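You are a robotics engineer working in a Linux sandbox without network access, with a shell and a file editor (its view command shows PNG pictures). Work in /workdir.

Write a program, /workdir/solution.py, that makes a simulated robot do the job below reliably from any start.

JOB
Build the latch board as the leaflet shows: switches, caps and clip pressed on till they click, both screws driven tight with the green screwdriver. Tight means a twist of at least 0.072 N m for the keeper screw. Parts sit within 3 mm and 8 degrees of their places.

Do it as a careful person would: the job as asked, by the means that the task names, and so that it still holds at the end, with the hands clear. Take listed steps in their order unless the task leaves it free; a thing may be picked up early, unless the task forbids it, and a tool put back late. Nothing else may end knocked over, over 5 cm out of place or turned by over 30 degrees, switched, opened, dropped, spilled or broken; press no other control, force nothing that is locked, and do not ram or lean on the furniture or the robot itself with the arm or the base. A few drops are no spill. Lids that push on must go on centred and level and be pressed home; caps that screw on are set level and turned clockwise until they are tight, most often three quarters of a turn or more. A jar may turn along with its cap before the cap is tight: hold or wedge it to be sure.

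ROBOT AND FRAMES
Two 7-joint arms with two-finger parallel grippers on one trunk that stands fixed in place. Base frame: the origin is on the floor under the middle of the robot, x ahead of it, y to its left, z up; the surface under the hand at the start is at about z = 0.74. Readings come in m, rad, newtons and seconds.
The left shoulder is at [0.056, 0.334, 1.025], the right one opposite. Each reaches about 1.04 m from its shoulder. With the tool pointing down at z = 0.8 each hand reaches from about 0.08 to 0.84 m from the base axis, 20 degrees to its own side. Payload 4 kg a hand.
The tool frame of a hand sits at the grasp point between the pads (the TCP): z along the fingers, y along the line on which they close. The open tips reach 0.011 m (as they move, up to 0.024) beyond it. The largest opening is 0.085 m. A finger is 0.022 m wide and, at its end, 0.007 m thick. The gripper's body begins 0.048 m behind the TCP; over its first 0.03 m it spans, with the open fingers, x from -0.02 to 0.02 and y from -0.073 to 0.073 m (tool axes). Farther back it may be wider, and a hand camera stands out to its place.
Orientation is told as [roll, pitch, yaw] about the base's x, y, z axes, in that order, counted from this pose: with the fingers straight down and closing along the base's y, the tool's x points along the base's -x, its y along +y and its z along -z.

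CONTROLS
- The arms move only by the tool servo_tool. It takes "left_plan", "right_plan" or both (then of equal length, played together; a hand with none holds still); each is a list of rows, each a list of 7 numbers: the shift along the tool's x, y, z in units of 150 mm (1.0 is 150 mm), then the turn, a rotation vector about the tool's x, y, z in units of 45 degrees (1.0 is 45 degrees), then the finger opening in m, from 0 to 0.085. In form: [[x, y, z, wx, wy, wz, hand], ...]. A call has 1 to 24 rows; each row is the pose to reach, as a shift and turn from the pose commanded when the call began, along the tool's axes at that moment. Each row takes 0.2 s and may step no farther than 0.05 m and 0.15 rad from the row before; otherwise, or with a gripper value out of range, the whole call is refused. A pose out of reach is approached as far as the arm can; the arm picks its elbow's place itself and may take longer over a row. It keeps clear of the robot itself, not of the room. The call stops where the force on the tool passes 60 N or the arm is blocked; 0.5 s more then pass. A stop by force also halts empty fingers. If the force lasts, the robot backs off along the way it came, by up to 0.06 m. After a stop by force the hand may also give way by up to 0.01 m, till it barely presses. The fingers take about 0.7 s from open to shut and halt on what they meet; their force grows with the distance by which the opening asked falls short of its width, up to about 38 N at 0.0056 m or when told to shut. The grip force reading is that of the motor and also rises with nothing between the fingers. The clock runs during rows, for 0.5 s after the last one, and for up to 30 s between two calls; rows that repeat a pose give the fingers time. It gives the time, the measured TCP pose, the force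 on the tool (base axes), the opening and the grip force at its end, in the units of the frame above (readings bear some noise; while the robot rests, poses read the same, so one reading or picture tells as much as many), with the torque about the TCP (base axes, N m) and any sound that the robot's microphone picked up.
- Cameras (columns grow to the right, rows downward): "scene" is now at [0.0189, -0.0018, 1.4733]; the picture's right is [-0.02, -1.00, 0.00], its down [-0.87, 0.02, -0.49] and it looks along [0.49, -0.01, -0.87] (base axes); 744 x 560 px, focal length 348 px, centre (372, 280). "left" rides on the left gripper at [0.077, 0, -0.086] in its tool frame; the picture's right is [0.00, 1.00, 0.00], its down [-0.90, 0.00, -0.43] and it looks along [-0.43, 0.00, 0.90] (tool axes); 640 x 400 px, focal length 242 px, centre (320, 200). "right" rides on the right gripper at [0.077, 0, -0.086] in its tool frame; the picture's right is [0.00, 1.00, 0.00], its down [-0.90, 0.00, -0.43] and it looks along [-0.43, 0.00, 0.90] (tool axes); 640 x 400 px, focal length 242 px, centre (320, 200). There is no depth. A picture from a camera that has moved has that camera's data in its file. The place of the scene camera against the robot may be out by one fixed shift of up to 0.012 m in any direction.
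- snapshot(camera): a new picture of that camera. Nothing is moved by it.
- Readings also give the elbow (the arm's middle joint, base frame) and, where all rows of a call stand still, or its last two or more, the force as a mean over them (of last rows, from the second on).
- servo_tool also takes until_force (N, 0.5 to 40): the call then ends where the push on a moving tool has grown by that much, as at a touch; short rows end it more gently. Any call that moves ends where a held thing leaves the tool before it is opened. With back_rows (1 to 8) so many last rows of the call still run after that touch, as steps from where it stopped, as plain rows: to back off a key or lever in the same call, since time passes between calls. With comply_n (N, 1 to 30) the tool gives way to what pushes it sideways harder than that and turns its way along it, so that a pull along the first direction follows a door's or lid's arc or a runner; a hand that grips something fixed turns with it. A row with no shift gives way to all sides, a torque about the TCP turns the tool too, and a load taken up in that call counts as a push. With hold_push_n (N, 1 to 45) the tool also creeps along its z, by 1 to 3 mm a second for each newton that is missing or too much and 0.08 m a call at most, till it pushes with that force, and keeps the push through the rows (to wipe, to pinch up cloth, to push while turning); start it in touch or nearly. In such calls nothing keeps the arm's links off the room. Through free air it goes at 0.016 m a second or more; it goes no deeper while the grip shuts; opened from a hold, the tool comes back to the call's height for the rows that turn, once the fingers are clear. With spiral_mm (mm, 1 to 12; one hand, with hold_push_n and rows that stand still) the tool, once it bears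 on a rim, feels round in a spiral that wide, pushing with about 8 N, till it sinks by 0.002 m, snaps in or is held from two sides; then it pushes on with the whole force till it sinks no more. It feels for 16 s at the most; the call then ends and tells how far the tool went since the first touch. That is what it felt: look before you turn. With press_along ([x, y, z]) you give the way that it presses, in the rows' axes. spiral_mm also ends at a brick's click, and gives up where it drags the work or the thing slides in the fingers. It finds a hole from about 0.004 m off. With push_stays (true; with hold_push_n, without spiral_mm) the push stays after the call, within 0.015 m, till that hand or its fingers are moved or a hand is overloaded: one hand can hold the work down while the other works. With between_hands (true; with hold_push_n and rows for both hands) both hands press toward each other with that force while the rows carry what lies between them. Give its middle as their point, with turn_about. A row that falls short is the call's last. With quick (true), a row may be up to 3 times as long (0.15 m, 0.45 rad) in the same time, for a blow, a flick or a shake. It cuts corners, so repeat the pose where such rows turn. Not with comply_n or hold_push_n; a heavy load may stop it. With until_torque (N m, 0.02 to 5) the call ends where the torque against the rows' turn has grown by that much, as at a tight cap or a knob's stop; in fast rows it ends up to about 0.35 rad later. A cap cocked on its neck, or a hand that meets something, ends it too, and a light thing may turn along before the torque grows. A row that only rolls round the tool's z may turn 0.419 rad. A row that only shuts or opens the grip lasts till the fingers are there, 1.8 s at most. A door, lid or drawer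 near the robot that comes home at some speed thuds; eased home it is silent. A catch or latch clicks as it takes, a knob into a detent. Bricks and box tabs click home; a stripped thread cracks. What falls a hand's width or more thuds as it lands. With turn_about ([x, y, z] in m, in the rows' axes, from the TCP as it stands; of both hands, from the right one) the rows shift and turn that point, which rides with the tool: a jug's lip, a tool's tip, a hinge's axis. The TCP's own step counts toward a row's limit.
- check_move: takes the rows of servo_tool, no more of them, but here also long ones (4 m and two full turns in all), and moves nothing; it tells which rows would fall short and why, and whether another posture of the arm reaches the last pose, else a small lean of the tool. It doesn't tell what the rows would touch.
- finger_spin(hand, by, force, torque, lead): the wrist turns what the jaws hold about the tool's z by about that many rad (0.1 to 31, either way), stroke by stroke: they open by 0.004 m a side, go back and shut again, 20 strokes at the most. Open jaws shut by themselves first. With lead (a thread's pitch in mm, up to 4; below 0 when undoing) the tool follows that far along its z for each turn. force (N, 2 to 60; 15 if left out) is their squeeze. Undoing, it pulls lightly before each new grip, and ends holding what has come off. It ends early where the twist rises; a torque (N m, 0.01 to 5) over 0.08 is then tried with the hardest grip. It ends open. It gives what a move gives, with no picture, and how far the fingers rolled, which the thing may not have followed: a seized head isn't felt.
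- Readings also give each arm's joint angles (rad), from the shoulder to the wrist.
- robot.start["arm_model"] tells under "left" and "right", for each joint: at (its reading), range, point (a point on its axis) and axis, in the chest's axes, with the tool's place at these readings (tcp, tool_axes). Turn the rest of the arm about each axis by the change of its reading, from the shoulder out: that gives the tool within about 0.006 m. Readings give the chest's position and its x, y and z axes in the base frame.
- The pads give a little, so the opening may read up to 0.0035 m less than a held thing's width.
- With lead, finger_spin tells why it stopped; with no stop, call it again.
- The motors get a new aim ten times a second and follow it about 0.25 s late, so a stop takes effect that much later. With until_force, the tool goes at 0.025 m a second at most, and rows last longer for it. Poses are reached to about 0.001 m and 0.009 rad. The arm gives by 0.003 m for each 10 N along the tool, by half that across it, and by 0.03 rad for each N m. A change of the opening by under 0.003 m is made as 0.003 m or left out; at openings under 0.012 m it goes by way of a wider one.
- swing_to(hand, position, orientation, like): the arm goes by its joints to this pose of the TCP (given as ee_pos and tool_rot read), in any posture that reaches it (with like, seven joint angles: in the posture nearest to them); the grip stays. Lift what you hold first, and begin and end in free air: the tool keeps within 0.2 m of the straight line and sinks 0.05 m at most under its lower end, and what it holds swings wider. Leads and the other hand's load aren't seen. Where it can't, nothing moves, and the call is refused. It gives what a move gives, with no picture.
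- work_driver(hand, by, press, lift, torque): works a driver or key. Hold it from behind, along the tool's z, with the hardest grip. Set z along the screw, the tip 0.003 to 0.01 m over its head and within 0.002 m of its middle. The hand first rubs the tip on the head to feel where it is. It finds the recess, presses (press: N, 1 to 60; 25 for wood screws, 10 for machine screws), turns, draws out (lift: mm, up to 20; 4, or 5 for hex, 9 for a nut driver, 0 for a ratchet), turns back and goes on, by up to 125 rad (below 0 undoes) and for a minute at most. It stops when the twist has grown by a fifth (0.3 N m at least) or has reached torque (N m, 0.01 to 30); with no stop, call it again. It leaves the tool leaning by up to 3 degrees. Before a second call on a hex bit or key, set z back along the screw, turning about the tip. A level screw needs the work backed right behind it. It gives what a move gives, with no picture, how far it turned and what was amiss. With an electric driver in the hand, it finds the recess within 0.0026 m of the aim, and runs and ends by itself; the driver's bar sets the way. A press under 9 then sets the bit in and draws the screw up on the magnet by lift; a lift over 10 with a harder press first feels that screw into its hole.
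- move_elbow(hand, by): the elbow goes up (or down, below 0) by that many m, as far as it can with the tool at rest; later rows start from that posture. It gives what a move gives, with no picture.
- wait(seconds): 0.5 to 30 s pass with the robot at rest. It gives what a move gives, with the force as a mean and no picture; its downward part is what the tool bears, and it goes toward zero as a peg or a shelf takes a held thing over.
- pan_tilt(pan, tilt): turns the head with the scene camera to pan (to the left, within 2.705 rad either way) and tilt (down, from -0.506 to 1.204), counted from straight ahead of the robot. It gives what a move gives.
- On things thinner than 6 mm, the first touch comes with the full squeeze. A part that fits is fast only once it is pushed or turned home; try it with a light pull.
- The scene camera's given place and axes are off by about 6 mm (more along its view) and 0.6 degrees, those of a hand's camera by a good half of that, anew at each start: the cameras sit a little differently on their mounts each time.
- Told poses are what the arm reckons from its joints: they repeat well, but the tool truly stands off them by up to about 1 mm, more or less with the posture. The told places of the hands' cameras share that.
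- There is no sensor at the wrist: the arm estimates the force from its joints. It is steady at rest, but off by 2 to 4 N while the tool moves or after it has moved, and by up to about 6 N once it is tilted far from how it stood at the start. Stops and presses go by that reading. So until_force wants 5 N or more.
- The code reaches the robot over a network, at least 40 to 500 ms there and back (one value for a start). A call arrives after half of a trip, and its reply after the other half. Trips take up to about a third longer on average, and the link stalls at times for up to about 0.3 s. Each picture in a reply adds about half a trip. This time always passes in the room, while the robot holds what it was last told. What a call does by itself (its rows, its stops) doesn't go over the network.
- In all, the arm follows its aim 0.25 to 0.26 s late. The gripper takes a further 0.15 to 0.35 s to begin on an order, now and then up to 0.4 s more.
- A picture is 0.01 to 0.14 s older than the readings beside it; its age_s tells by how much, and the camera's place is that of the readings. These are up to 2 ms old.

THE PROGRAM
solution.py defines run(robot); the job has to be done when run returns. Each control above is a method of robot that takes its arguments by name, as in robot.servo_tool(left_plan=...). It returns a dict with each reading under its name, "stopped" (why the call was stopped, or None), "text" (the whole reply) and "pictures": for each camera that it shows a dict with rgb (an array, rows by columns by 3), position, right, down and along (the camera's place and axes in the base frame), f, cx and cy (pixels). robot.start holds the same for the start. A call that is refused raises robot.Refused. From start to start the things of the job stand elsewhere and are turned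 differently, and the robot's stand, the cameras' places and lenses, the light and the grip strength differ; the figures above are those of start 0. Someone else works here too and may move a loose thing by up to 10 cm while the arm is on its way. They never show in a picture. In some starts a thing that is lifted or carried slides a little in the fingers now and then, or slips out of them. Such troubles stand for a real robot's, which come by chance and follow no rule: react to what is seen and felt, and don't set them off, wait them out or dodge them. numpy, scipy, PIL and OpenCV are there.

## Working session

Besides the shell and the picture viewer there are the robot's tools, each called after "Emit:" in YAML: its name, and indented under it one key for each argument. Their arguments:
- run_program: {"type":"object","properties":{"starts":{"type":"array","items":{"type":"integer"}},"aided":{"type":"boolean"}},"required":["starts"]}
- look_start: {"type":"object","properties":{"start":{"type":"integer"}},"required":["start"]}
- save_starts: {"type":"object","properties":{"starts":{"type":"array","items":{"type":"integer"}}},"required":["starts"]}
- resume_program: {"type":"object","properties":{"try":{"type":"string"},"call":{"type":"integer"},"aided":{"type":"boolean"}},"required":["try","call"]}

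Start 0 reads:
time: 0.0
left_ee_pos: [0.4876, 0.3282, 1.0613]
left_tool_rot: [-0.002, -0.002, 0.002]
left_wrist_force: [0.0, 0.0, 0.0]
left_moment: [0.0, 0.0, 0.0]
left_opening: 0.0853
left_grip_force: 0.0
left_joint angles: [-0.761, 0.611, -1.354, 1.445, 0.593, 1.55, 2.58]
left_elbow: [0.223, 0.5, 1.3731]
right_ee_pos: [0.5236, -0.1451, 1.0148]
right_tool_rot: [0.004, 0.0, 0.0]
right_wrist_force: [0.0, 0.0, 0.0]
right_moment: [0.0, 0.0, 0.0]
right_opening: 0.0853
right_grip_force: 0.1
right_joint angles: [-0.024, 0.572, -0.703, 1.314, 0.361, 1.381, 2.475]
right_elbow: [0.284, -0.3421, 1.381]
chest position: [0.0, -0.0, 1.0248]
chest axes: [[1.0, 0.0004, 0.0], [-0.0004, 1.0, 0.0], [0.0, 0.0, 1.0]]
head pan, tilt: [-0.023, 1.054]
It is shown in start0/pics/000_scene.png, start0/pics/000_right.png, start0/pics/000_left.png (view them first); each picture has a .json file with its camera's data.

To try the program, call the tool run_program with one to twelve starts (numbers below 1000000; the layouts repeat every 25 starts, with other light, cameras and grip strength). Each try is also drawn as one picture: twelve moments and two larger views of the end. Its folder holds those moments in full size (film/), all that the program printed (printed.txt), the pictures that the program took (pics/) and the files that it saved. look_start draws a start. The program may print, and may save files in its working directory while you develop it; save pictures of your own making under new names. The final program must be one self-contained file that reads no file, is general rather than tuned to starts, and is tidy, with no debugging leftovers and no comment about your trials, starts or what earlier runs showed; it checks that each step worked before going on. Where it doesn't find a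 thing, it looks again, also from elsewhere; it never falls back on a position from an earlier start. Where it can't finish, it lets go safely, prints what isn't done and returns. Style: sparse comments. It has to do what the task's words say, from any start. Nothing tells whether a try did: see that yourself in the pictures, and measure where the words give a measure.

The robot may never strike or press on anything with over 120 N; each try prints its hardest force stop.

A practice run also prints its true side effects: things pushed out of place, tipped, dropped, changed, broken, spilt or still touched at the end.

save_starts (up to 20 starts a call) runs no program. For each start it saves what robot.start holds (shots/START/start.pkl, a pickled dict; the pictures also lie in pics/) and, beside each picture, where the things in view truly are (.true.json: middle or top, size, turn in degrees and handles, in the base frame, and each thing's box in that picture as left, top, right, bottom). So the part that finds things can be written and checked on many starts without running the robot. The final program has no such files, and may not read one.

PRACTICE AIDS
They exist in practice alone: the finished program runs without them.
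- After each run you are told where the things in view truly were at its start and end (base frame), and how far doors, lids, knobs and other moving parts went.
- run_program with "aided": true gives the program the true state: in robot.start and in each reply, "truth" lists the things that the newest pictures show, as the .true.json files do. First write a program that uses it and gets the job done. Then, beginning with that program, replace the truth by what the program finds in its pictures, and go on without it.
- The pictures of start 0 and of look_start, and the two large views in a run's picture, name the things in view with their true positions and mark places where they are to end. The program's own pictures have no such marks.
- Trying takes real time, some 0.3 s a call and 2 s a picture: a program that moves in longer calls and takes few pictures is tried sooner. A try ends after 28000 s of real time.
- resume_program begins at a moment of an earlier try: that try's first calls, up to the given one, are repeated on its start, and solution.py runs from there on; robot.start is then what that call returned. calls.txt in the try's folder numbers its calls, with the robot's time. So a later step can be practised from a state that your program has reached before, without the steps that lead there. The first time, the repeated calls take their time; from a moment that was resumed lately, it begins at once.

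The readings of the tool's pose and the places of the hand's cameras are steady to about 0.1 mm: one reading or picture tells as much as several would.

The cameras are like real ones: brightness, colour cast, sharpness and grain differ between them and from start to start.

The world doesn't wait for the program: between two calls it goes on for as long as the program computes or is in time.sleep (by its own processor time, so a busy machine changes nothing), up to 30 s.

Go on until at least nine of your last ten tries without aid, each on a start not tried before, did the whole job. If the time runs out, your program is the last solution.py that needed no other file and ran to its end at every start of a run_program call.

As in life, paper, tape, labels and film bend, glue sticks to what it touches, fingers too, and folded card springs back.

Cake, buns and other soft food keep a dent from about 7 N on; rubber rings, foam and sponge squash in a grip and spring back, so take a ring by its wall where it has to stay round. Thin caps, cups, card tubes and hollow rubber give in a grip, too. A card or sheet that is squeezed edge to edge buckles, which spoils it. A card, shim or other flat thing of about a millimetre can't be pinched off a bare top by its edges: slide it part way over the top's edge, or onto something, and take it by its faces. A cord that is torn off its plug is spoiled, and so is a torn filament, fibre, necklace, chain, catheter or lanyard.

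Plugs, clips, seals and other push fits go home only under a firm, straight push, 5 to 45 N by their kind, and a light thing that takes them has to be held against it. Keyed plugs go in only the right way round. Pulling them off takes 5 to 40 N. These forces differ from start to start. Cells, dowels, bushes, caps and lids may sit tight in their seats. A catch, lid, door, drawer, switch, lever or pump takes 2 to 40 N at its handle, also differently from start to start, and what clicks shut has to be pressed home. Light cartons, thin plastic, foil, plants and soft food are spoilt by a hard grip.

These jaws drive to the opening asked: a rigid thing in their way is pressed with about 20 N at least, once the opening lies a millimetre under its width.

```bash
cd /workdir; ls -laR . | head -50; cat start0/pics/*.json; nproc; free -g; python3 -V; pip list 2>/dev/null
```

```text
.:
total 16
drwxr-xr-x  4 agent agent 4096 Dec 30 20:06 .
drwxr-xr-x 22 root  root  4096 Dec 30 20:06 ..
drwxr-xr-x  2 agent agent 4096 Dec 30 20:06 pics
drwxr-xr-x  3 agent agent 4096 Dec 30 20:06 start0

./pics:
total 8
drwxr-xr-x 2 agent agent 4096 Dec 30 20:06 .
drwxr-xr-x 4 agent agent 4096 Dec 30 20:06 ..

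./start0:
total 12
drwxr-xr-x 3 agent agent 4096 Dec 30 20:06 .
drwxr-xr-x 4 agent agent 4096 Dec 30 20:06 ..
drwxr-xr-x 2 agent agent 4096 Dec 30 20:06 pics

./start0/pics:
total 1320
drwxr-xr-x 2 agent agent   4096 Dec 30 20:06 .
drwxr-xr-x 3 agent agent   4096 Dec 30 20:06 ..
-rw-r--r-- 1 agent agent    194 Jan  1  1970 000_left.json
-rw-r--r-- 1 agent agent 361091 Jan  1  1970 000_left.png
-rw-r--r-- 1 agent agent    195 Jan  1  1970 000_right.json
-rw-r--r-- 1 agent agent 342143 Jan  1  1970 000_right.png
-rw-r--r-- 1 agent agent    197 Jan  1  1970 000_scene.json
-rw-r--r-- 1 agent agent 622034 Jan  1  1970 000_scene.png
{"position": [0.4113, 0.3279, 1.1476], "right": [0.0003, 1.0, -0.0011], "down": [0.9014, 0.0002, 0.433], "along": [0.433, -0.0011, -0.9014], "f": 242.0, "cx": 320.0, "cy": 200.0, "age_s": 0.133}{"position": [0.4476, -0.1455, 1.1006], "right": [0.0021, 1.0, 0.0044], "down": [0.9023, -0.0038, 0.4311], "along": [0.4311, 0.003, -0.9023], "f": 242.0, "cx": 320.0, "cy": 200.0, "age_s": 0.128}{"position": [0.0189, -0.0018, 1.4733], "right": [-0.023, -0.9997, 0.0], "down": [-0.8696, 0.02, -0.4933], "along": [0.4932, -0.0113, -0.8699], "f": 348.2, "cx": 372.0, "cy": 280.0, "age_s": 0.119}2
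               total        used        free      shared  buff/cache   available
Mem:               3           0           3           0           0           3
Swap:              0           0           0
Python 3.13.15
```

View /workdir/start0/pics/000_scene.png

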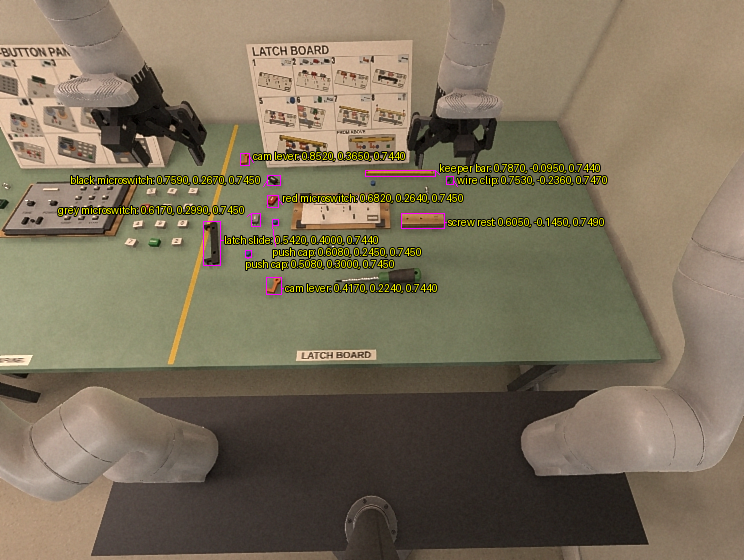

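View /workdir/start0/pics/000_right.png

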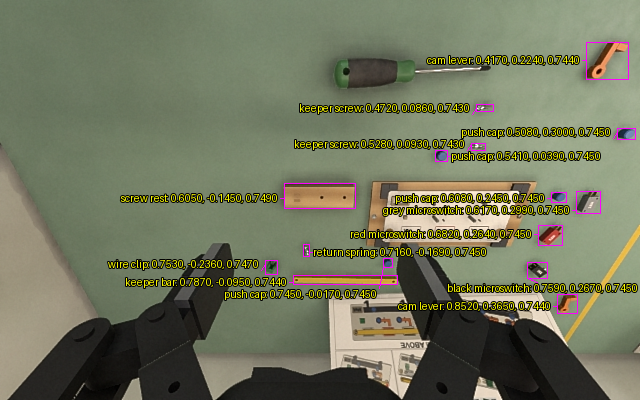

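View /workdir/start0/pics/000_left.png

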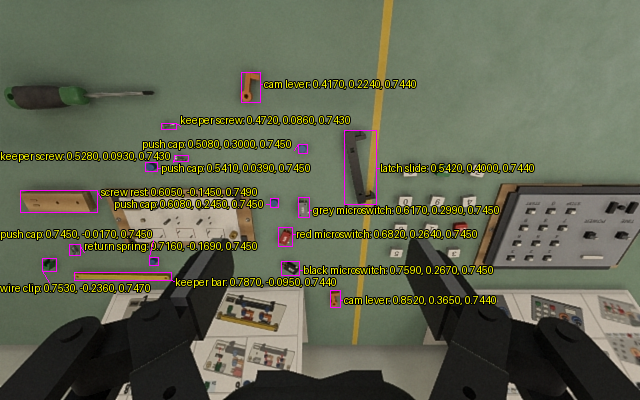

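Emit:
save_starts:
  starts: [0,1,2,3,4,5,6,7,8,9,10,11]

```text
shots/0: start.pkl, pics/000_scene.true.json, pics/000_right.true.json, pics/000_left.true.json
shots/1: start.pkl, pics/000_scene.true.json, pics/000_right.true.json, pics/000_left.true.json
shots/2: start.pkl, pics/000_scene.true.json, pics/000_right.true.json, pics/000_left.true.json
shots/3: start.pkl, pics/000_scene.true.json, pics/000_right.true.json, pics/000_left.true.json
shots/4: start.pkl, pics/000_scene.true.json, pics/000_right.true.json, pics/000_left.true.json
shots/5: start.pkl, pics/000_scene.true.json, pics/000_right.true.json, pics/000_left.true.json
shots/6: start.pkl, pics/000_scene.true.json, pics/000_right.true.json, pics/000_left.true.json
shots/7: start.pkl, pics/000_scene.true.json, pics/000_right.true.json, pics/000_left.true.json
shots/8: start.pkl, pics/000_scene.true.json, pics/000_right.true.json, pics/000_left.true.json
shots/9: start.pkl, pics/000_scene.true.json, pics/000_right.true.json, pics/000_left.true.json
shots/10: start.pkl, pics/000_scene.true.json, pics/000_right.true.json, pics/000_left.true.json
shots/11: start.pkl, pics/000_scene.true.json, pics/000_right.true.json, pics/000_left.true.json
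```

```bash
cd /workdir; ls -R shots | head -40; cat shots/0/pics/*.true.json | head -c 9000; python3 -c "
import numpy, scipy, cv2, PIL; print(numpy.__version__, scipy.__version__, cv2.__version__, PIL.__version__)"; python3 -m pip list 2>/dev/null; which gcc g++ cc
```

```text
shots:
0
1
10
11
2
3
4
5
6
7
8
9

shots/0:
pics
start.pkl

shots/0/pics:
000_left.json
000_left.png
000_left.true.json
000_right.json
000_right.png
000_right.true.json
000_scene.json
000_scene.png
000_scene.true.json

shots/1:
pics
start.pkl

shots/1/pics:
000_left.json
000_left.png
000_left.true.json
000_right.json
000_right.png
000_right.true.json
{"time_s": 0.0, "things": [{"name": "cam lever", "centre": [0.417, 0.224, 0.744], "size": [0.041, 0.024, 0.009], "yaw": -12.0, "tilt": 0, "foot_top_z": [0.74, 0.749], "box": [241, 72, 260, 102]}, {"name": "cam lever", "centre": [0.852, 0.365, 0.744], "size": [0.041, 0.024, 0.009], "yaw": 9.0, "tilt": 0, "foot_top_z": [0.74, 0.749], "box": [330, 290, 340, 307]}, {"name": "latch slide", "centre": [0.542, 0.4, 0.744], "size": [0.132, 0.034, 0.009], "yaw": -166.0, "tilt": 0, "foot_top_z": [0.74, 0.749], "box": [344, 130, 376, 204]}, {"name": "return spring", "centre": [0.716, -0.169, 0.745], "size": [0.022, 0.01, 0.01], "yaw": 4.0, "tilt": 0, "foot_top_z": [0.74, 0.75], "box": [69, 244, 80, 255]}, {"name": "keeper bar", "centre": [0.787, -0.095, 0.744], "size": [0.202, 0.012, 0.008], "yaw": 89.0, "tilt": 0, "foot_top_z": [0.74, 0.748], "box": [74, 272, 171, 280]}, {"name": "black microswitch", "centre": [0.759, 0.267, 0.745], "size": [0.037, 0.02, 0.01], "yaw": -128.0, "tilt": 0, "foot_top_z": [0.74, 0.75], "box": [281, 261, 299, 275]}, {"name": "red microswitch", "centre": [0.682, 0.264, 0.745], "size": [0.037, 0.02, 0.01], "yaw": 154.0, "tilt": 0, "foot_top_z":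 [0.74, 0.75], "box": [278, 227, 292, 246]}, {"name": "grey microswitch", "centre": [0.617, 0.299, 0.745], "size": [0.037, 0.02, 0.01], "yaw": -178.0, "tilt": 0, "foot_top_z": [0.74, 0.75], "box": [298, 197, 309, 217]}, {"name": "push cap", "centre": [0.745, -0.017, 0.745], "size": [0.014, 0.014, 0.01], "yaw": 166.0, "tilt": 0, "foot_top_z": [0.74, 0.75], "box": [149, 257, 158, 265]}, {"name": "push cap", "centre": [0.608, 0.245, 0.745], "size": [0.014, 0.014, 0.01], "yaw": 118.0, "tilt": 0, "foot_top_z": [0.74, 0.75], "box": [270, 198, 278, 207]}, {"name": "push cap", "centre": [0.541, 0.039, 0.745], "size": [0.014, 0.014, 0.01], "yaw": 137.0, "tilt": 0, "foot_top_z": [0.74, 0.75], "box": [145, 162, 157, 171]}, {"name": "push cap", "centre": [0.508, 0.3, 0.745], "size": [0.014, 0.014, 0.01], "yaw": 147.0, "tilt": 0, "foot_top_z": [0.74, 0.75], "box": [298, 144, 307, 153]}, {"name": "wire clip", "centre": [0.753, -0.236, 0.747], "size": [0.014, 0.014, 0.018], "yaw": 153.0, "tilt": 90, "foot_top_z": [0.74, 0.754], "box": [42, 258, 56, 271]}, {"name": "keeper screw", "centre": [0.472, 0.086, 0.743], "size": [0.009, 0.009, 0.02], "yaw": 158.0, "tilt": 81, "foot_top_z": [0.736, 0.75], "box": [161, 123, 176, 129]}, {"name": "keeper screw", "centre": [0.528, 0.093, 0.743], "size": [0.009, 0.009, 0.02], "yaw": 16.0, "tilt": 81, "foot_top_z": [0.736, 0.75], "box": [174, 155, 188, 161]}, {"name": "screw rest", "centre": [0.605, -0.145, 0.749], "size": [0.11, 0.036, 0.018], "yaw": -90.0, "tilt": 0, "foot_top_z": [0.74, 0.758], "box": [20, 190, 97, 212]}]}{"time_s": 0.0, "things": [{"name": "cam lever", "centre": [0.417, 0.224, 0.744], "size": [0.041, 0.024, 0.009], "yaw": -12.0, "tilt": 0, "foot_top_z": [0.74, 0.749], "box": [586, 42, 628, 79]}, {"name": "cam lever", "centre": [0.852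, 0.365, 0.744], "size": [0.041, 0.024, 0.009], "yaw": 9.0, "tilt": 0, "foot_top_z": [0.74, 0.749], "box": [557, 294, 577, 313]}, {"name": "latch slide", "centre": [0.542, 0.4, 0.744], "size": [0.132, 0.034, 0.009], "yaw": -166.0, "tilt": 0, "foot_top_z": [0.74, 0.749]}, {"name": "return spring", "centre": [0.716, -0.169, 0.745], "size": [0.022, 0.01, 0.01], "yaw": 4.0, "tilt": 0, "foot_top_z": [0.74, 0.75], "box": [303, 244, 309, 256]}, {"name": "keeper bar", "centre": [0.787, -0.095, 0.744], "size": [0.202, 0.012, 0.008], "yaw": 89.0, "tilt": 0, "foot_top_z": [0.74, 0.748], "box": [293, 275, 397, 284]}, {"name": "black microswitch", "centre": [0.759, 0.267, 0.745], "size": [0.037, 0.02, 0.01], "yaw": -128.0, "tilt": 0, "foot_top_z": [0.74, 0.75], "box": [527, 262, 547, 278]}, {"name": "red microswitch", "centre": [0.682, 0.264, 0.745], "size": [0.037, 0.02, 0.01], "yaw": 154.0, "tilt": 0, "foot_top_z": [0.74, 0.75], "box": [538, 225, 562, 245]}, {"name": "grey microswitch", "centre": [0.617, 0.299, 0.745], "size": [0.037, 0.02, 0.01], "yaw": -178.0, "tilt": 0, "foot_top_z": [0.74, 0.75], "box": [576, 191, 600, 213]}, {"name": "push cap", "centre": [0.745, -0.017, 0.745], "size": [0.014, 0.014, 0.01], "yaw": 166.0, "tilt": 0, "foot_top_z": [0.74, 0.75], "box": [383, 258, 392, 267]}, {"name": "push cap", "centre": [0.608, 0.245, 0.745], "size": [0.014, 0.014, 0.01], "yaw": 118.0, "tilt": 0, "foot_top_z": [0.74, 0.75], "box": [551, 192, 566, 202]}, {"name": "push cap", "centre": [0.541, 0.039, 0.745], "size": [0.014, 0.014, 0.01], "yaw": 137.0, "tilt": 0, "foot_top_z": [0.74, 0.75], "box": [435, 150, 447, 161]}, {"name": "push cap", "centre": [0.508, 0.3, 0.745], "size": [0.014, 0.014, 0.01], "yaw": 147.0, "tilt": 0, "foot_top_z": [0.74, 0.75], "box": [617, 128, 635, 139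]}, {"name": "wire clip", "centre": [0.753, -0.236, 0.747], "size": [0.014, 0.014, 0.018], "yaw": 153.0, "tilt": 90, "foot_top_z": [0.74, 0.754], "box": [265, 260, 277, 274]}, {"name": "keeper screw", "centre": [0.472, 0.086, 0.743], "size": [0.009, 0.009, 0.02], "yaw": 158.0, "tilt": 81, "foot_top_z": [0.736, 0.75], "box": [476, 104, 493, 111]}, {"name": "keeper screw", "centre": [0.528, 0.093, 0.743], "size": [0.009, 0.009, 0.02], "yaw": 16.0, "tilt": 81, "foot_top_z": [0.736, 0.75], "box": [471, 143, 485, 150]}, {"name": "screw rest", "centre": [0.605, -0.145, 0.749], "size": [0.11, 0.036, 0.018], "yaw": -90.0, "tilt": 0, "foot_top_z": [0.74, 0.758], "box": [284, 183, 355, 208]}]}{"time_s": 0.0, "things": [{"name": "cam lever", "centre": [0.417, 0.224, 0.744], "size": [0.041, 0.024, 0.009], "yaw": -12.0, "tilt": 0, "foot_top_z": [0.74, 0.749], "box": [266, 277, 281, 294]}, {"name": "cam lever", "centre": [0.852, 0.365, 0.744], "size": [0.041, 0.024, 0.009], "yaw": 9.0, "tilt": 0, "foot_top_z": [0.74, 0.749], "box": [240, 153, 249, 165]}, {"name": "latch slide", "centre": [0.542, 0.4, 0.744], "size": [0.132, 0.034, 0.009], "yaw": -166.0, "tilt": 0, "foot_top_z": [0.74, 0.749], "box": [203, 221, 220, 265]}, {"name": "return spring", "centre": [0.716, -0.169, 0.745], "size": [0.022, 0.01, 0.01], "yaw": 4.0, "tilt": 0, "foot_top_z": [0.74, 0.75]}, {"name": "keeper bar", "centre": [0.787, -0.095, 0.744], "size": [0.202, 0.012, 0.008], "yaw": 89.0, "tilt": 0, "foot_top_z": [0.74, 0.748], "box": [365, 170, 435, 176]}, {"name": "black microswitch", "centre": [0.759, 0.267, 0.745], "size": [0.037, 0.02, 0.01], "yaw": -128.0, "tilt": 0, "foot_top_z": [0.74, 0.75], "box": [267, 175, 280, 185]}, {"name": "red microswitch", "centre": [0.682, 0.264, 0.745], "size": [0.037, 0.02, 0.01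], "yaw": 154.0, "tilt": 0, "foot_top_z": [0.74, 0.75], "box": [267, 195, 278, 207]}, {"name": "grey microswitch", "centre": [0.617, 0.299, 0.745], "size": [0.037, 0.02, 0.01], "yaw": -178.0, "tilt": 0, "foot_top_z": [0.74, 0.75], "box": [251, 213, 260, 226]}, {"name": "push cap", "centre": [0.745, -0.017, 0.745], "size": [0.014, 0.014, 0.01], "yaw": 166.0, "tilt": 0, "foot_top_z": [0.74, 0.75]}, {"name": "push cap", "centre": [0.608, 0.245, 0.745], "size": [0.014, 0.014, 0.01], "yaw": 118.0, "tilt": 0, "foot_top_z": [0.74, 0.75], "box": [272, 219, 278, 225]}, {"name": "push cap", "centre": [0.541, 0.039, 0.745], "size": [0.014, 0.014, 0.01], "yaw": 137.0, "tilt": 0, "foot_top_z": [0.74, 0.75]}, {"name": "push cap", "centre": [0.508, 0.3, 0.745], "size": [0.014, 0.014, 0.01], "yaw": 147.0, "tilt": 0, "foot_top_z": [0.74, 0.75], "box": [245, 250, 251, 257]}, {"name": "wire clip", "centre": [0.753, -0.236, 0.747], "size": [0.014, 0.014, 0.018], "yaw": 153.0, "tilt": 90, "foot_top_z": [0.74, 0.754], "box": [446, 176, 453, 184]}, {"name": "keeper screw", "centre": [0.472, 0.086, 0.743], "size": [0.009, 0.009, 0.02], "yaw": 158.0, "tilt": 81, "foot_top_z": [0.736, 0.75]}, {"name": "keeper screw", "centre": [0.528, 0.093, 0.743], "size": [0.009, 0.009, 0.02], "yaw": 16.0, "tilt": 81, "foot_top_z": [0.736, 0.75]}, {"name": "screw rest", "centre": [0.605, -0.145, 0.749], "size": [0.11, 0.036, 0.018], "yaw": -90.0, "tilt": 0, "foot_top_z": [0.74, 0.758], "box": [401, 213, 444, 228]}]}2.3.5 1.16.1 4.12.0 12.3.0which: no gcc in (/usr/local/sbin:/usr/local/bin:/usr/sbin:/usr/bin:/sbin:/bin)
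which: no g++ in (/usr/local/sbin:/usr/local/bin:/usr/sbin:/usr/bin:/sbin:/bin)
which: no cc in (/usr/local/sbin:/usr/local/bin:/usr/sbin:/usr/bin:/sbin:/bin)
```

```bash
cd /workdir; python3 -c "
from PIL import Image
ims=[Image.open(f'shots/{i}/pics/000_scene.png') for i in range(12)]
W=Image.new('RGB',(744*2,400*3))
for k in range(2):
  for i in range(6):
    W.paste(ims[k*6+i].crop((0,0,744,400)),((i%2)*744,(i//2)*400))
  W.save(f'/tmp/m{k}.png')
im=Image.open('shots/0/pics/000_scene.png').crop((230,30,470,310)).resize((1200,1400),Image.LANCZOS); im.save('/tmp/z.png')
import pickle
s=pickle.load(open('shots/0/start.pkl','rb'))
for k,v in s.items():
  if k!='pictures': print(k,repr(v)[:3000])
print(s['pictures']['left'].keys())
"
```

```text
stopped None
text 'time: 0.0\nleft_ee_pos: [0.4876, 0.3282, 1.0613]\nleft_tool_rot: [-0.002, -0.002, 0.002]\nleft_wrist_force: [0.0, 0.0, 0.0]\nleft_moment: [0.0, 0.0, 0.0]\nleft_opening: 0.0853\nleft_grip_force: 0.0\nleft_joint angles: [-0.761, 0.611, -1.354, 1.445, 0.593, 1.55, 2.58]\nleft_elbow: [0.223, 0.5, 1.3731]\nright_ee_pos: [0.5236, -0.1451, 1.0148]\nright_tool_rot: [0.004, 0.0, 0.0]\nright_wrist_force: [0.0, 0.0, 0.0]\nright_moment: [0.0, 0.0, 0.0]\nright_opening: 0.0853\nright_grip_force: 0.1\nright_joint angles: [-0.024, 0.572, -0.703, 1.314, 0.361, 1.381, 2.475]\nright_elbow: [0.284, -0.3421, 1.381]\nchest position: [0.0, -0.0, 1.0248]\nchest axes: [[1.0, 0.0004, 0.0], [-0.0004, 1.0, 0.0], [0.0, 0.0, 1.0]]\nhead pan, tilt: [-0.023, 1.054]'
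time 0.0
left_ee_pos [0.4876, 0.3282, 1.0613]
left_tool_rot [-0.002, -0.002, 0.002]
left_wrist_force [0.0, 0.0, 0.0]
left_moment [0.0, 0.0, 0.0]
left_opening 0.0853
left_grip_force 0.0
left_joint angles [-0.761, 0.611, -1.354, 1.445, 0.593, 1.55, 2.58]
left_elbow [0.223, 0.5, 1.3731]
right_ee_pos [0.5236, -0.1451, 1.0148]
right_tool_rot [0.004, 0.0, 0.0]
right_wrist_force [0.0, 0.0, 0.0]
right_moment [0.0, 0.0, 0.0]
right_opening 0.0853
right_grip_force 0.1
right_joint angles [-0.024, 0.572, -0.703, 1.314, 0.361, 1.381, 2.475]
right_elbow [0.284, -0.3421, 1.381]
chest position [0.0, -0.0, 1.0248]
chest axes [[1.0, 0.0004, 0.0], [-0.0004, 1.0, 0.0], [0.0, 0.0, 1.0]]
head pan, tilt [-0.023, 1.054]
arm_model {'left': {'at': [-0.76096, 0.60999, -1.35438, 1.44461, 0.59411, 1.54933, 2.58012], 'range': [[-3.05433, 3.05433], [-2.19911, 2.19911], [-3.05433, 3.05433], [0.03491, 2.53073], [-3.05433, 3.05433], [-2.04204, 2.04204], [-3.05433, 3.05433]], 'point': [[0.06, 0.33, -0.1284], [0.0563, 0.3339, 0.0], [0.1392, 0.4216, 0.1724], [0.2237, 0.5002, 0.3484], [0.3975, 0.385, 0.3481], [0.4871, 0.3285, 0.3461], [0.4874, 0.3282, 0.1786]], 'axis': [[0.0, 0.0, -1.0], [-0.6897, 0.7241, 0.0], [0.4148, 0.3951, 0.8197], [0.4316, 0.7076, -0.5595], [0.8469, -0.5314, -0.0189], [0.5315, 0.847, 0.0002], [0.0023, -0.0012, -1.0]], 'slides': [False, False, False, False, False, False, False], 'tcp': [0.4877, 0.328, 0.0366], 'tool_axes': [[-1.0, -0.001, -0.0023], [-0.001, 1.0, -0.0012], [0.0023, -0.0012, -1.0]]}, 'right': {'at': [-0.02513, 0.57194, -0.70337, 1.31493, 0.36146, 1.38021, 2.47558], 'range': [[-3.05433, 3.05433], [-2.19911, 2.19911], [-3.05433, 3.05433], [0.03491, 2.53073], [-3.05433, 3.05433], [-2.04204, 2.04204], [-3.05433, 3.05433]], 'point': [[0.06, -0.33, -0.1284], [0.0599, -0.3354, 0.0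], [0.1735, -0.3446, 0.1769], [0.284, -0.3425, 0.356], [0.4418, -0.2112, 0.3194], [0.5236, -0.1468, 0.2996], [0.5235, -0.1459, 0.1322]], 'axis': [[0.0, 0.0, 1.0], [0.0251, 0.9997, 0.0], [-0.5411, 0.0136, -0.8408], [-0.5245, 0.7761, 0.3501], [-0.7729, -0.6065, 0.1865], [-0.6169, 0.787, 0.0029], [-0.0005, -0.0041, 1.0]], 'slides': [False, False, False, False, False, False, False], 'tcp': [0.5236, -0.1454, -0.0099], 'tool_axes': [[-1.0, 0.0011, -0.0005], [0.0011, 1.0, 0.0041], [0.0005, 0.0041, -1.0]]}}
dict_keys(['position', 'right', 'down', 'along', 'f', 'cx', 'cy', 'age_s', 'rgb'])
```

View /tmp/m0.png

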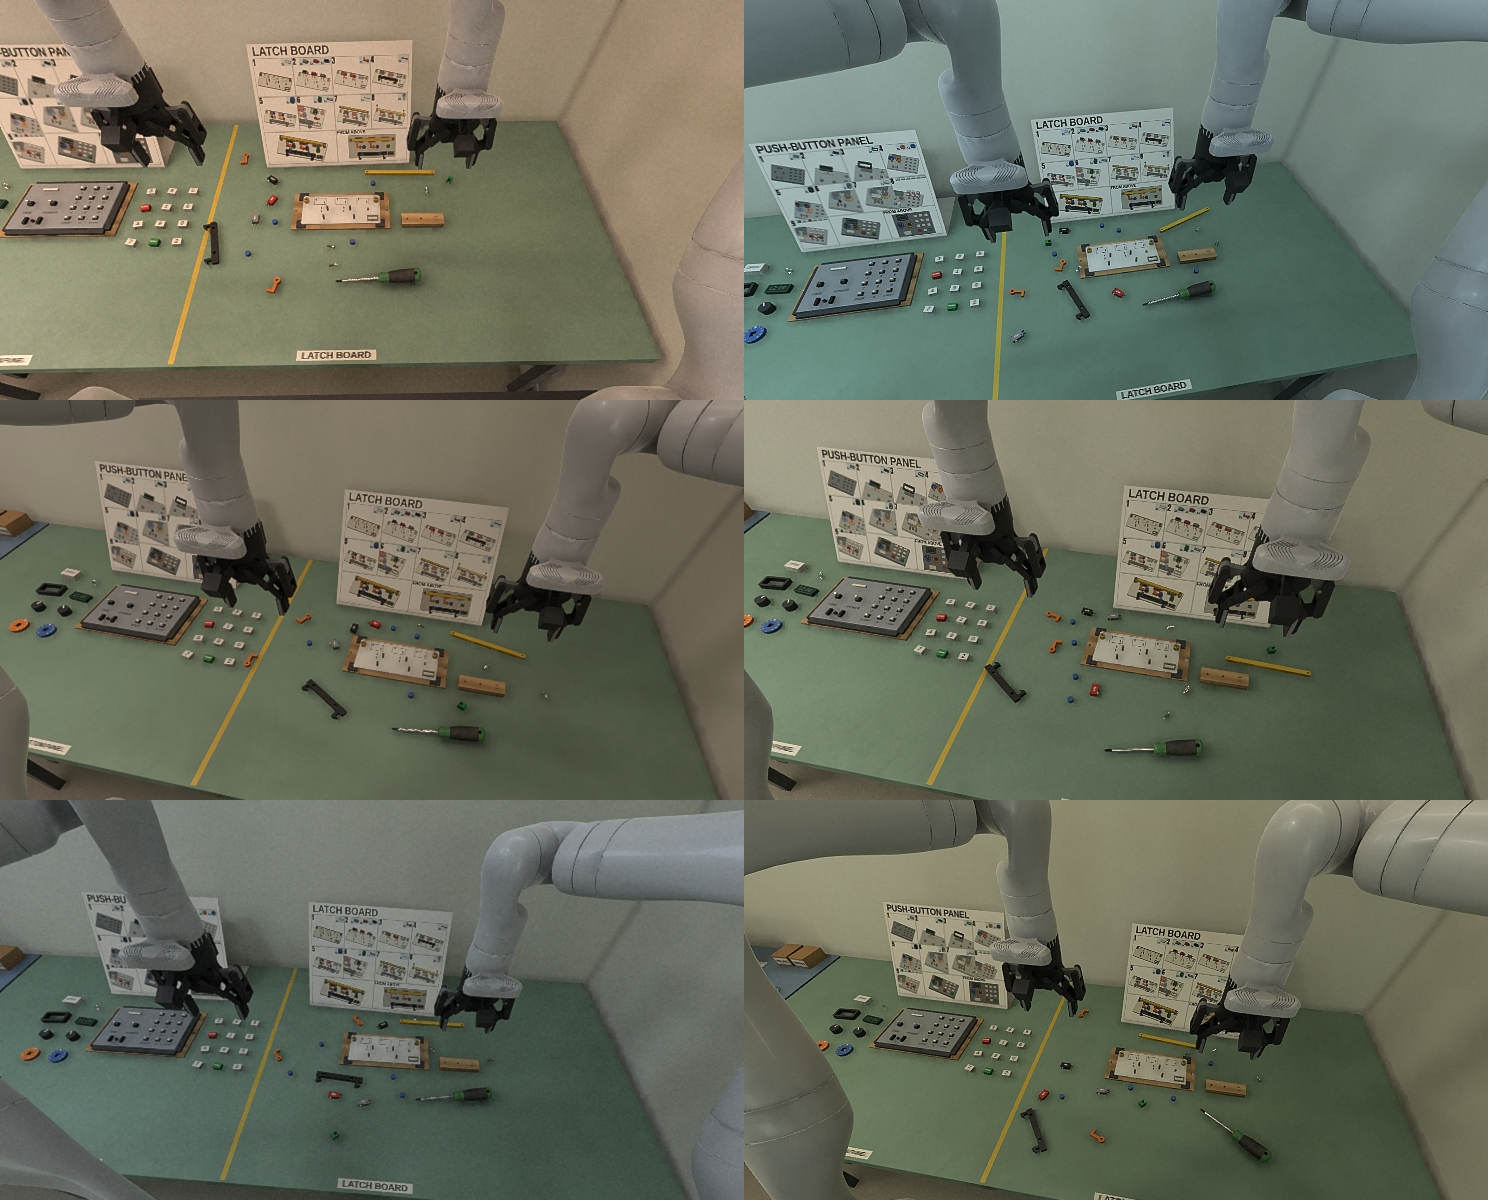

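View /tmp/m1.png

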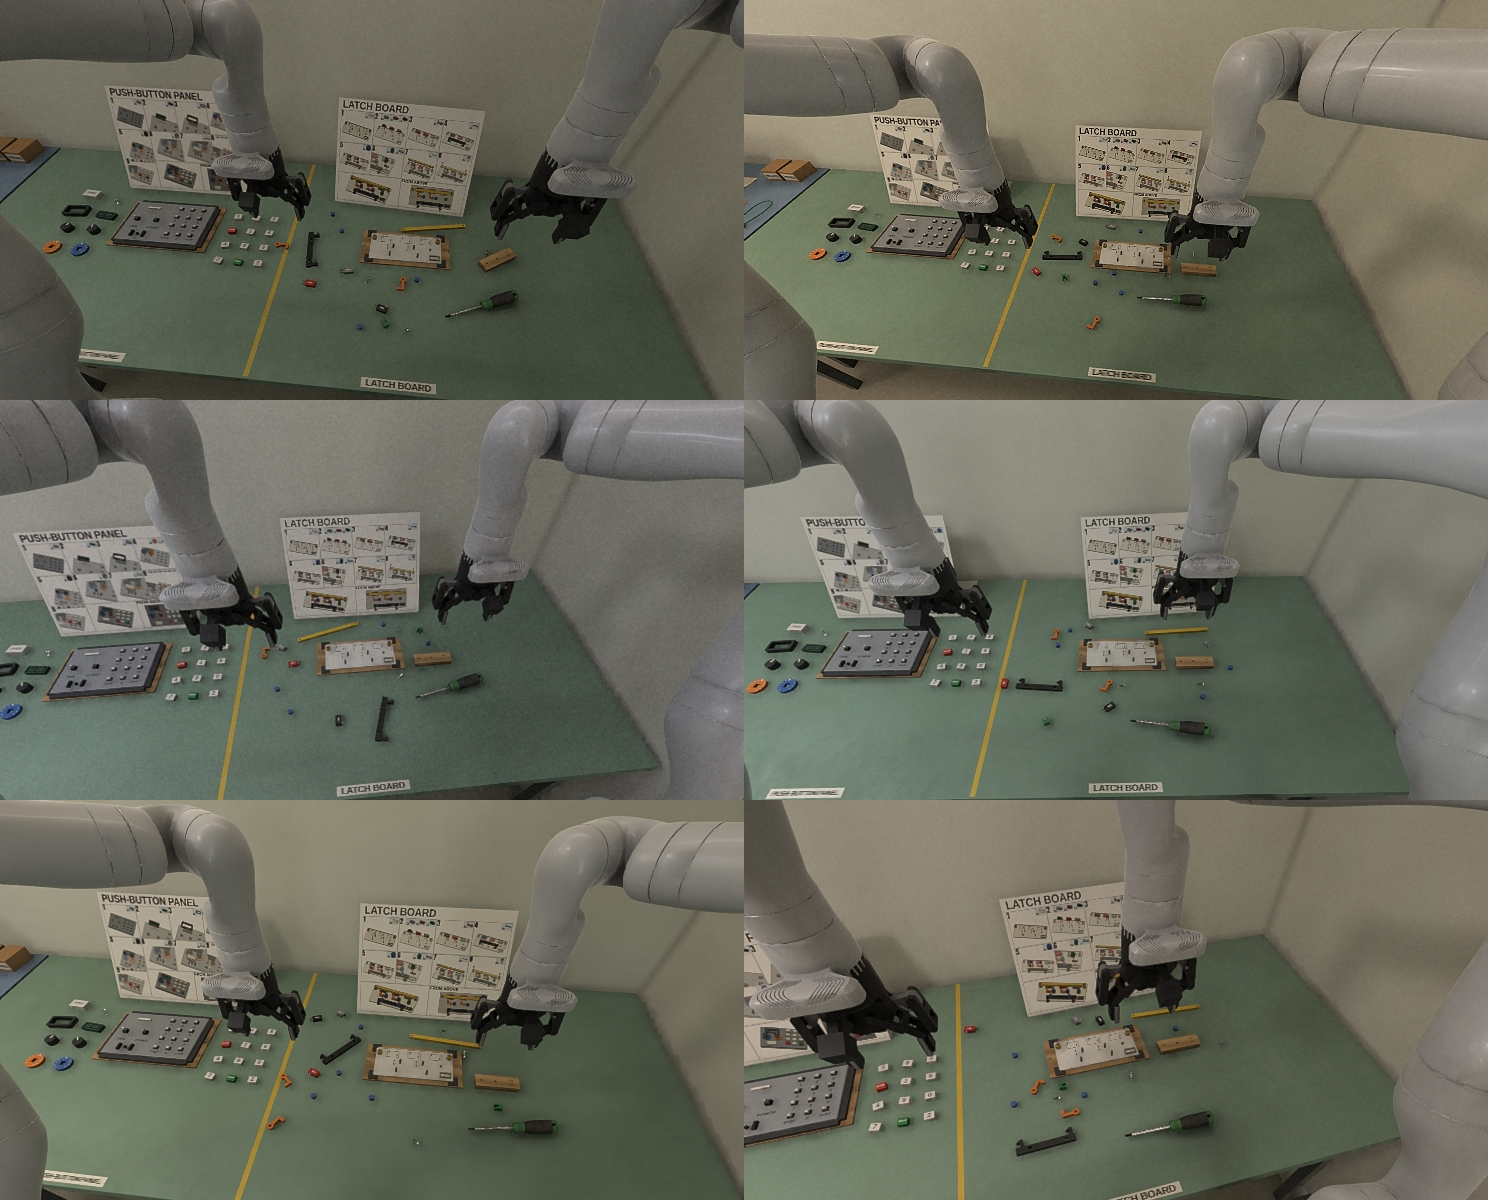

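View /tmp/z.png

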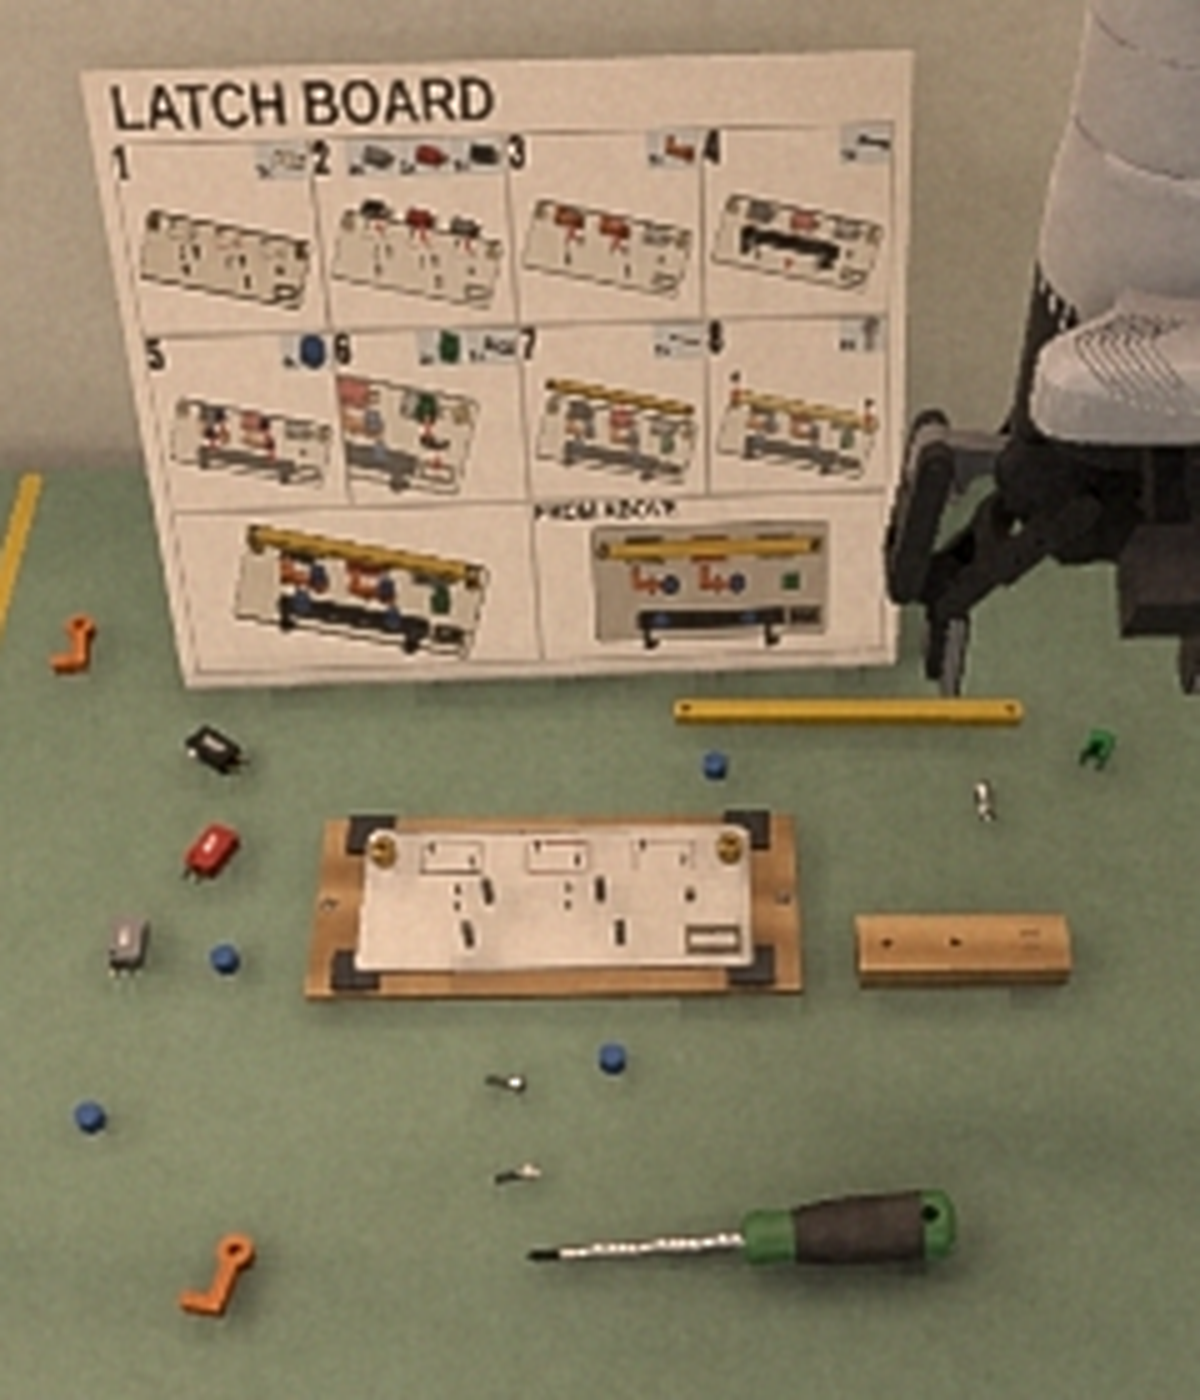

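```bash
mkdir -p /workdir/dev; cd /workdir; cat > dev/base0.py <<'EOF'
import numpy as np, pickle, time
from scipy.spatial.transform import Rotation as Rot
DOWN = np.diag([-1.0, 1.0, -1.0])
CAM_P = np.array([0.077, 0, -0.086])
def rpy2R(rpy): return Rot.from_euler('xyz', rpy).as_matrix() @ DOWN
def R2rpy(R): return Rot.from_matrix(R @ DOWN.T).as_euler('xyz')
class Arm:
    def __init__(s, robot, name):
        s.robot, s.name = robot, name
        s.take(robot.start); s.grip = min(0.085, s.opening)
    def take(s, r):
        n = s.name
        s.r = r
        s.p = np.array(r[n+'_ee_pos']); s.R = rpy2R(r[n+'_tool_rot']); s.opening = r[n+'_opening']
        s.F = np.array(r[n+'_wrist_force']); s.q = np.array(r[n+'_joint angles'])
        return r
    def rows(s, p, R, grip, step=0.045, turn=0.14, n=None):
        d = s.R.T @ (np.asarray(p) - s.p); w = Rot.from_matrix(s.R.T @ R).as_rotvec()
        n = n or max(1, int(np.ceil(max(np.linalg.norm(d)/step, np.linalg.norm(w)/turn))))
        return [[*map(float, d*k/n/0.15), *map(float, w*k/n/(np.pi/4)), float(grip)] for k in range(1, n+1)]
    def move(s, p=None, R=None, grip=None, step=0.045, turn=0.14, hold=0, **kw):
        p = s.p if p is None else p; R = s.R if R is None else R
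        if grip is not None: s.grip = grip
        while True:
            rows = s.rows(p, R, s.grip, step, turn)
            last = len(rows) + hold <= 24
            rows = (rows + rows[-1:]*hold) if last else rows[:min(24, len(rows)-1)]
            r = s.take(s.robot.servo_tool(**{s.name+'_plan': rows}, **kw))
            if last or r['stopped']: return r
    def snap(s):
        r = s.robot.snapshot(camera=s.name)
        return r['pictures'][s.name]
EOF
cat > dev/e1.py <<'EOF'
def run(robot):
    L, Rr = Arm(robot,'left'), Arm(robot,'right')
    print(robot.start.get('truth'))
    out=[]
    def look(a, cam, rpy, tag):
        R = rpy2R(rpy); p = np.array(cam) - R @ CAM_P
        r = a.move(p, R)
        print(tag, p.round(3), a.p, r['stopped'], list(r['pictures']) if r.get('pictures') else None)
        out.append((tag, a.p.copy(), a.R.copy(), a.snap()))
        return r
    r = L.move([0.4,0.5,1.05])
    print(r['text'])
    for y in (0.03, 0.13, 0.23):
        look(Rr, [0.70,y,0.98], [0,-0.45,0], 'leafhi')
    for y in (0.23, 0.13, 0.03):
        look(Rr, [0.68,y,0.88], [0,-0.45,0], 'leaflo')
    look(Rr, [0.62,0.08,0.95], [0,0.45,0], 'board')
    for y in (0.02, 0.08, 0.14):
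        look(Rr, [0.63,y,0.89], [0,0.45,0], 'boardtop')
    for y in (0.14, 0.08, 0.02):
        look(Rr, [0.56,y,0.88], [0,0,0], 'boardobl')
    pickle.dump(out, open('e1.pkl','wb'))
EOF
cat dev/base0.py dev/e1.py > solution.py
python3 - <<'EOF'
import pickle, numpy as np
s=pickle.load(open('shots/0/start.pkl','rb'))
c=s['pictures']['scene']
def ray(u,v): return np.array(c['along'])+np.array(c['right'])*(u-c['cx'])/c['f']+np.array(c['down'])*(v-c['cy'])/c['f']
for u,v in [(267,167),(409,162),(303,196),(380,195),(302,223),(381,222)]:
    d=ray(u,v); print(np.array(c['position'])+d*(0.745-c['position'][2])/d[2])
for u,v in [(246,44),(412,40)]:
    d=ray(u,v); 
    for z in (0.95,1.0,1.05): print(np.array(c['position'])+d*(z-c['position'][2])/d[2])
EOF
```

```text
[0.82162162 0.28925871 0.745     ]
[ 0.83293363 -0.13063013  0.745     ]
[0.70514928 0.17470164 0.745     ]
[ 0.70393089 -0.03984432  0.745     ]
[0.60971559 0.17022724 0.745     ]
[ 0.60826258 -0.03921754  0.745     ]
[1.08484893 0.32738764 0.95      ]
[0.98300019 0.29593459 1.        ]
[0.88115144 0.26448153 1.05      ]
[ 1.09528547 -0.1399874   0.95      ]
[ 0.99243955 -0.12678394  1.        ]
[ 0.88959362 -0.11358048  1.05      ]
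```

```bash
cd /workdir; cat > dev/e1.py <<'EOF'
def run(robot):
    L, Rr = Arm(robot,'left'), Arm(robot,'right')
    print(robot.start.get('truth'))
    out=[]
    def look(a, cam, rpy, tag):
        R = rpy2R(rpy); p = np.array(cam) - R @ CAM_P
        r = a.move(p, R)
        print(tag, p.round(3), a.p, r['stopped'], list(r['pictures']) if r.get('pictures') else None)
        out.append((tag, a.p.copy(), a.R.copy(), a.snap()))
        return r
    r = L.move([0.35,0.55,1.05])
    print(r['text'])
    for zc, ys in ((1.01,(-0.07,0.03,0.13,0.23)),(0.925,(0.23,0.13,0.03,-0.07)),(0.84,(-0.02,0.18))):
        for y in ys:
            look(Rr, [0.827+(zc-0.74)*0.315-0.165,y,zc], [0,-0.65,0], 'leaf')
    look(Rr, [0.62,0.07,0.95], [0,0.0,0], 'board')
    look(Rr, [0.66,0.07,0.95], [0,0.45,0], 'board')
    for y in (0.0, 0.07, 0.14):
        look(Rr, [0.67,y,0.90], [0,0.45,0], 'boardtop')
    for y in (0.14, 0.07, 0.0):
        look(Rr, [0.60,y,0.885], [0,0,0], 'boardobl')
    pickle.dump(out, open('e1.pkl','wb'))
EOF
cat dev/base0.py dev/e1.py > solution.py
```

```text
(no output)
```

Emit:
run_program:
  starts: [0]
  aided: true

```text
start 0: the program ran to its end; ended at 49 s after 37 calls; force stops 0; side effects: none; picture: runs/002_start0/film.png
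truly, at the start (base frame, m): cam lever middle [0.417, 0.224, 0.744], turned -12.0 degrees; cam lever middle [0.852, 0.365, 0.744], turned 9.0 degrees; latch slide middle [0.542, 0.4, 0.744], turned -166.0 degrees; return spring middle [0.716, -0.169, 0.745], turned 4.0 degrees; keeper bar middle [0.787, -0.095, 0.744], turned 89.0 degrees; black microswitch middle [0.759, 0.267, 0.745], turned -128.0 degrees; red microswitch middle [0.682, 0.264, 0.745], turned 154.0 degrees; grey microswitch middle [0.617, 0.299, 0.745], turned -178.0 degrees; push cap middle [0.745, -0.017, 0.745], turned 166.0 degrees; push cap middle [0.608, 0.245, 0.745], turned 118.0 degrees; push cap middle [0.541, 0.039, 0.745], turned 137.0 degrees; push cap middle [0.508, 0.3, 0.745], turned 147.0 degrees; wire clip middle [0.753, -0.236, 0.747], turned 153.0 degrees; keeper screw middle [0.472, 0.086, 0.743], turned 158.0 degrees; keeper screw middle [0.528, 0.093, 0.743], turned 16.0 degrees; screw rest middle [0.605, -0.145, 0.749], turned -90.0 degrees
truly, at the end (base frame, m): cam lever middle [0.417, 0.224, 0.744], turned -12.0 degrees; cam lever middle [0.852, 0.365, 0.744], turned 9.0 degrees; latch slide middle [0.542, 0.4, 0.744], turned -166.0 degrees; return spring middle [0.716, -0.169, 0.745], turned 4.0 degrees; keeper bar middle [0.787, -0.095, 0.744], turned 89.0 degrees; black microswitch middle [0.759, 0.267, 0.745], turned -128.0 degrees; red microswitch middle [0.682, 0.264, 0.745], turned 154.0 degrees; grey microswitch middle [0.617, 0.299, 0.745], turned -178.0 degrees; push cap middle [0.745, -0.017, 0.745], turned 166.0 degrees; push cap middle [0.608, 0.245, 0.745], turned 118.0 degrees; push cap middle [0.541, 0.039, 0.745], turned 137.0 degrees; push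 cap middle [0.508, 0.3, 0.745], turned 147.0 degrees; wire clip middle [0.753, -0.236, 0.747], turned 153.0 degrees; keeper screw middle [0.472, 0.086, 0.743], turned 158.0 degrees; keeper screw middle [0.528, 0.093, 0.743], turned 16.0 degrees; latch board middle [0.645, 0.07, 0.756], turned -90.0 degrees
t': 0, 'foot_top_z': [0.74, 0.75]}, {'name': 'wire clip', 'centre': [0.753, -0.236, 0.747], 'size': [0.014, 0.014, 0.018], 'yaw': 153.0, 'tilt': 90, 'foot_top_z': [0.74, 0.754]}, {'name': 'keeper screw', 'centre': [0.472, 0.086, 0.743], 'size': [0.009, 0.009, 0.02], 'yaw': 158.0, 'tilt': 81, 'foot_top_z': [0.736, 0.75]}, {'name': 'keeper screw', 'centre': [0.528, 0.093, 0.743], 'size': [0.009, 0.009, 0.02], 'yaw': 16.0, 'tilt': 81, 'foot_top_z': [0.736, 0.75]}, {'name': 'screw rest', 'centre': [0.605, -0.145, 0.749], 'size': [0.11, 0.036, 0.018], 'yaw': -90.0, 'tilt': 0, 'foot_top_z': [0.74, 0.758]}]
time: 2.0
left_ee_pos: [0.349, 0.5502, 1.0503]
left_tool_rot: [-0.002, -0.005, 0.003]
left_wrist_force: [0.8, -1.2, -0.7]
left_moment: [0.25, 0.07, -0.05]
left_opening: 0.0853
left_grip_force: 0.1
left_joint angles: [-1.576, 0.801, -1.813, 1.667, 0.775, 1.67, 2.906]
left_elbow: [0.045, 0.6279, 1.322]
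right_ee_pos: [0.5236, -0.1449, 1.0148]
right_tool_rot: [0.004, 0.0, 0.0]
right_wrist_force: [1.1, -1.4, -1.4]
right_moment: [0.2, 0.23, -0.08]
right_opening: 0.0853
right_grip_force: 0.2
right_joint angles: [-0.024, 0.572, -0.703, 1.314, 0.361, 1.381, 2.477]
right_elbow: [0.284, -0.3421, 1.381]
left joints allow a turn about the tool's z of: [0.349, -6.283]
chest position: [0.0, 0.0001, 1.0248]
chest axes: [[1.0, 0.0001, 0.0], [-0.0001, 1.0, 0.0], [0.0, 0.0, 1.0]]
head pan, tilt: [-0.023, 1.054]
leaf [ 0.86  -0.07   0.988] [ 0.8606 -0.0712  0.9887] None None
leaf [0.86  0.03  0.988] [0.8583 0.0294 0.9875] None None
leaf [0.86  0.13  0.988] [0.8583 0.0294 0.9877] None None
leaf [0.86  0.23  0.988] [0.8571 0.0334 0.9876] None None
leaf [0.834 0.23  0.903] [0.8553 0.0423 0.9827] None None
leaf [0.834 0.13  0.903] [0.8456 0.071  0.955 ] None None
leaf [0.834 0.03  0.903] [0.8336 0.0309 0.9043] None None
leaf [ 0.834 -0.07   0.903] [ 0.8342 -0.0703  0.9024] None None
leaf [ 0.807 -0.02   0.818] [ 0.8065 -0.0201  0.8193] None None
leaf [0.807 0.18  0.818] [0.805  0.1478 0.8163] None None
board [0.697 0.07  0.864] [0.7678 0.1209 0.8327] None None
board [0.692 0.07  0.839] [0.7658 0.1195 0.8335] None None
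boardtop [0.702 0.    0.789] [0.7617 0.114  0.8315] None None
boardtop [0.702 0.07  0.789] [0.7598 0.1129 0.83  ] None None
boardtop [0.702 0.14  0.789] [0.7582 0.1118 0.8292] None None
boardobl [0.677 0.14  0.799] [0.7475 0.1142 0.826 ] None None
boardobl [0.677 0.07  0.799] [0.6749 0.0688 0.7982] None None
boardobl [0.677 0.    0.799] [0.6796 0.001  0.7985] None None
```

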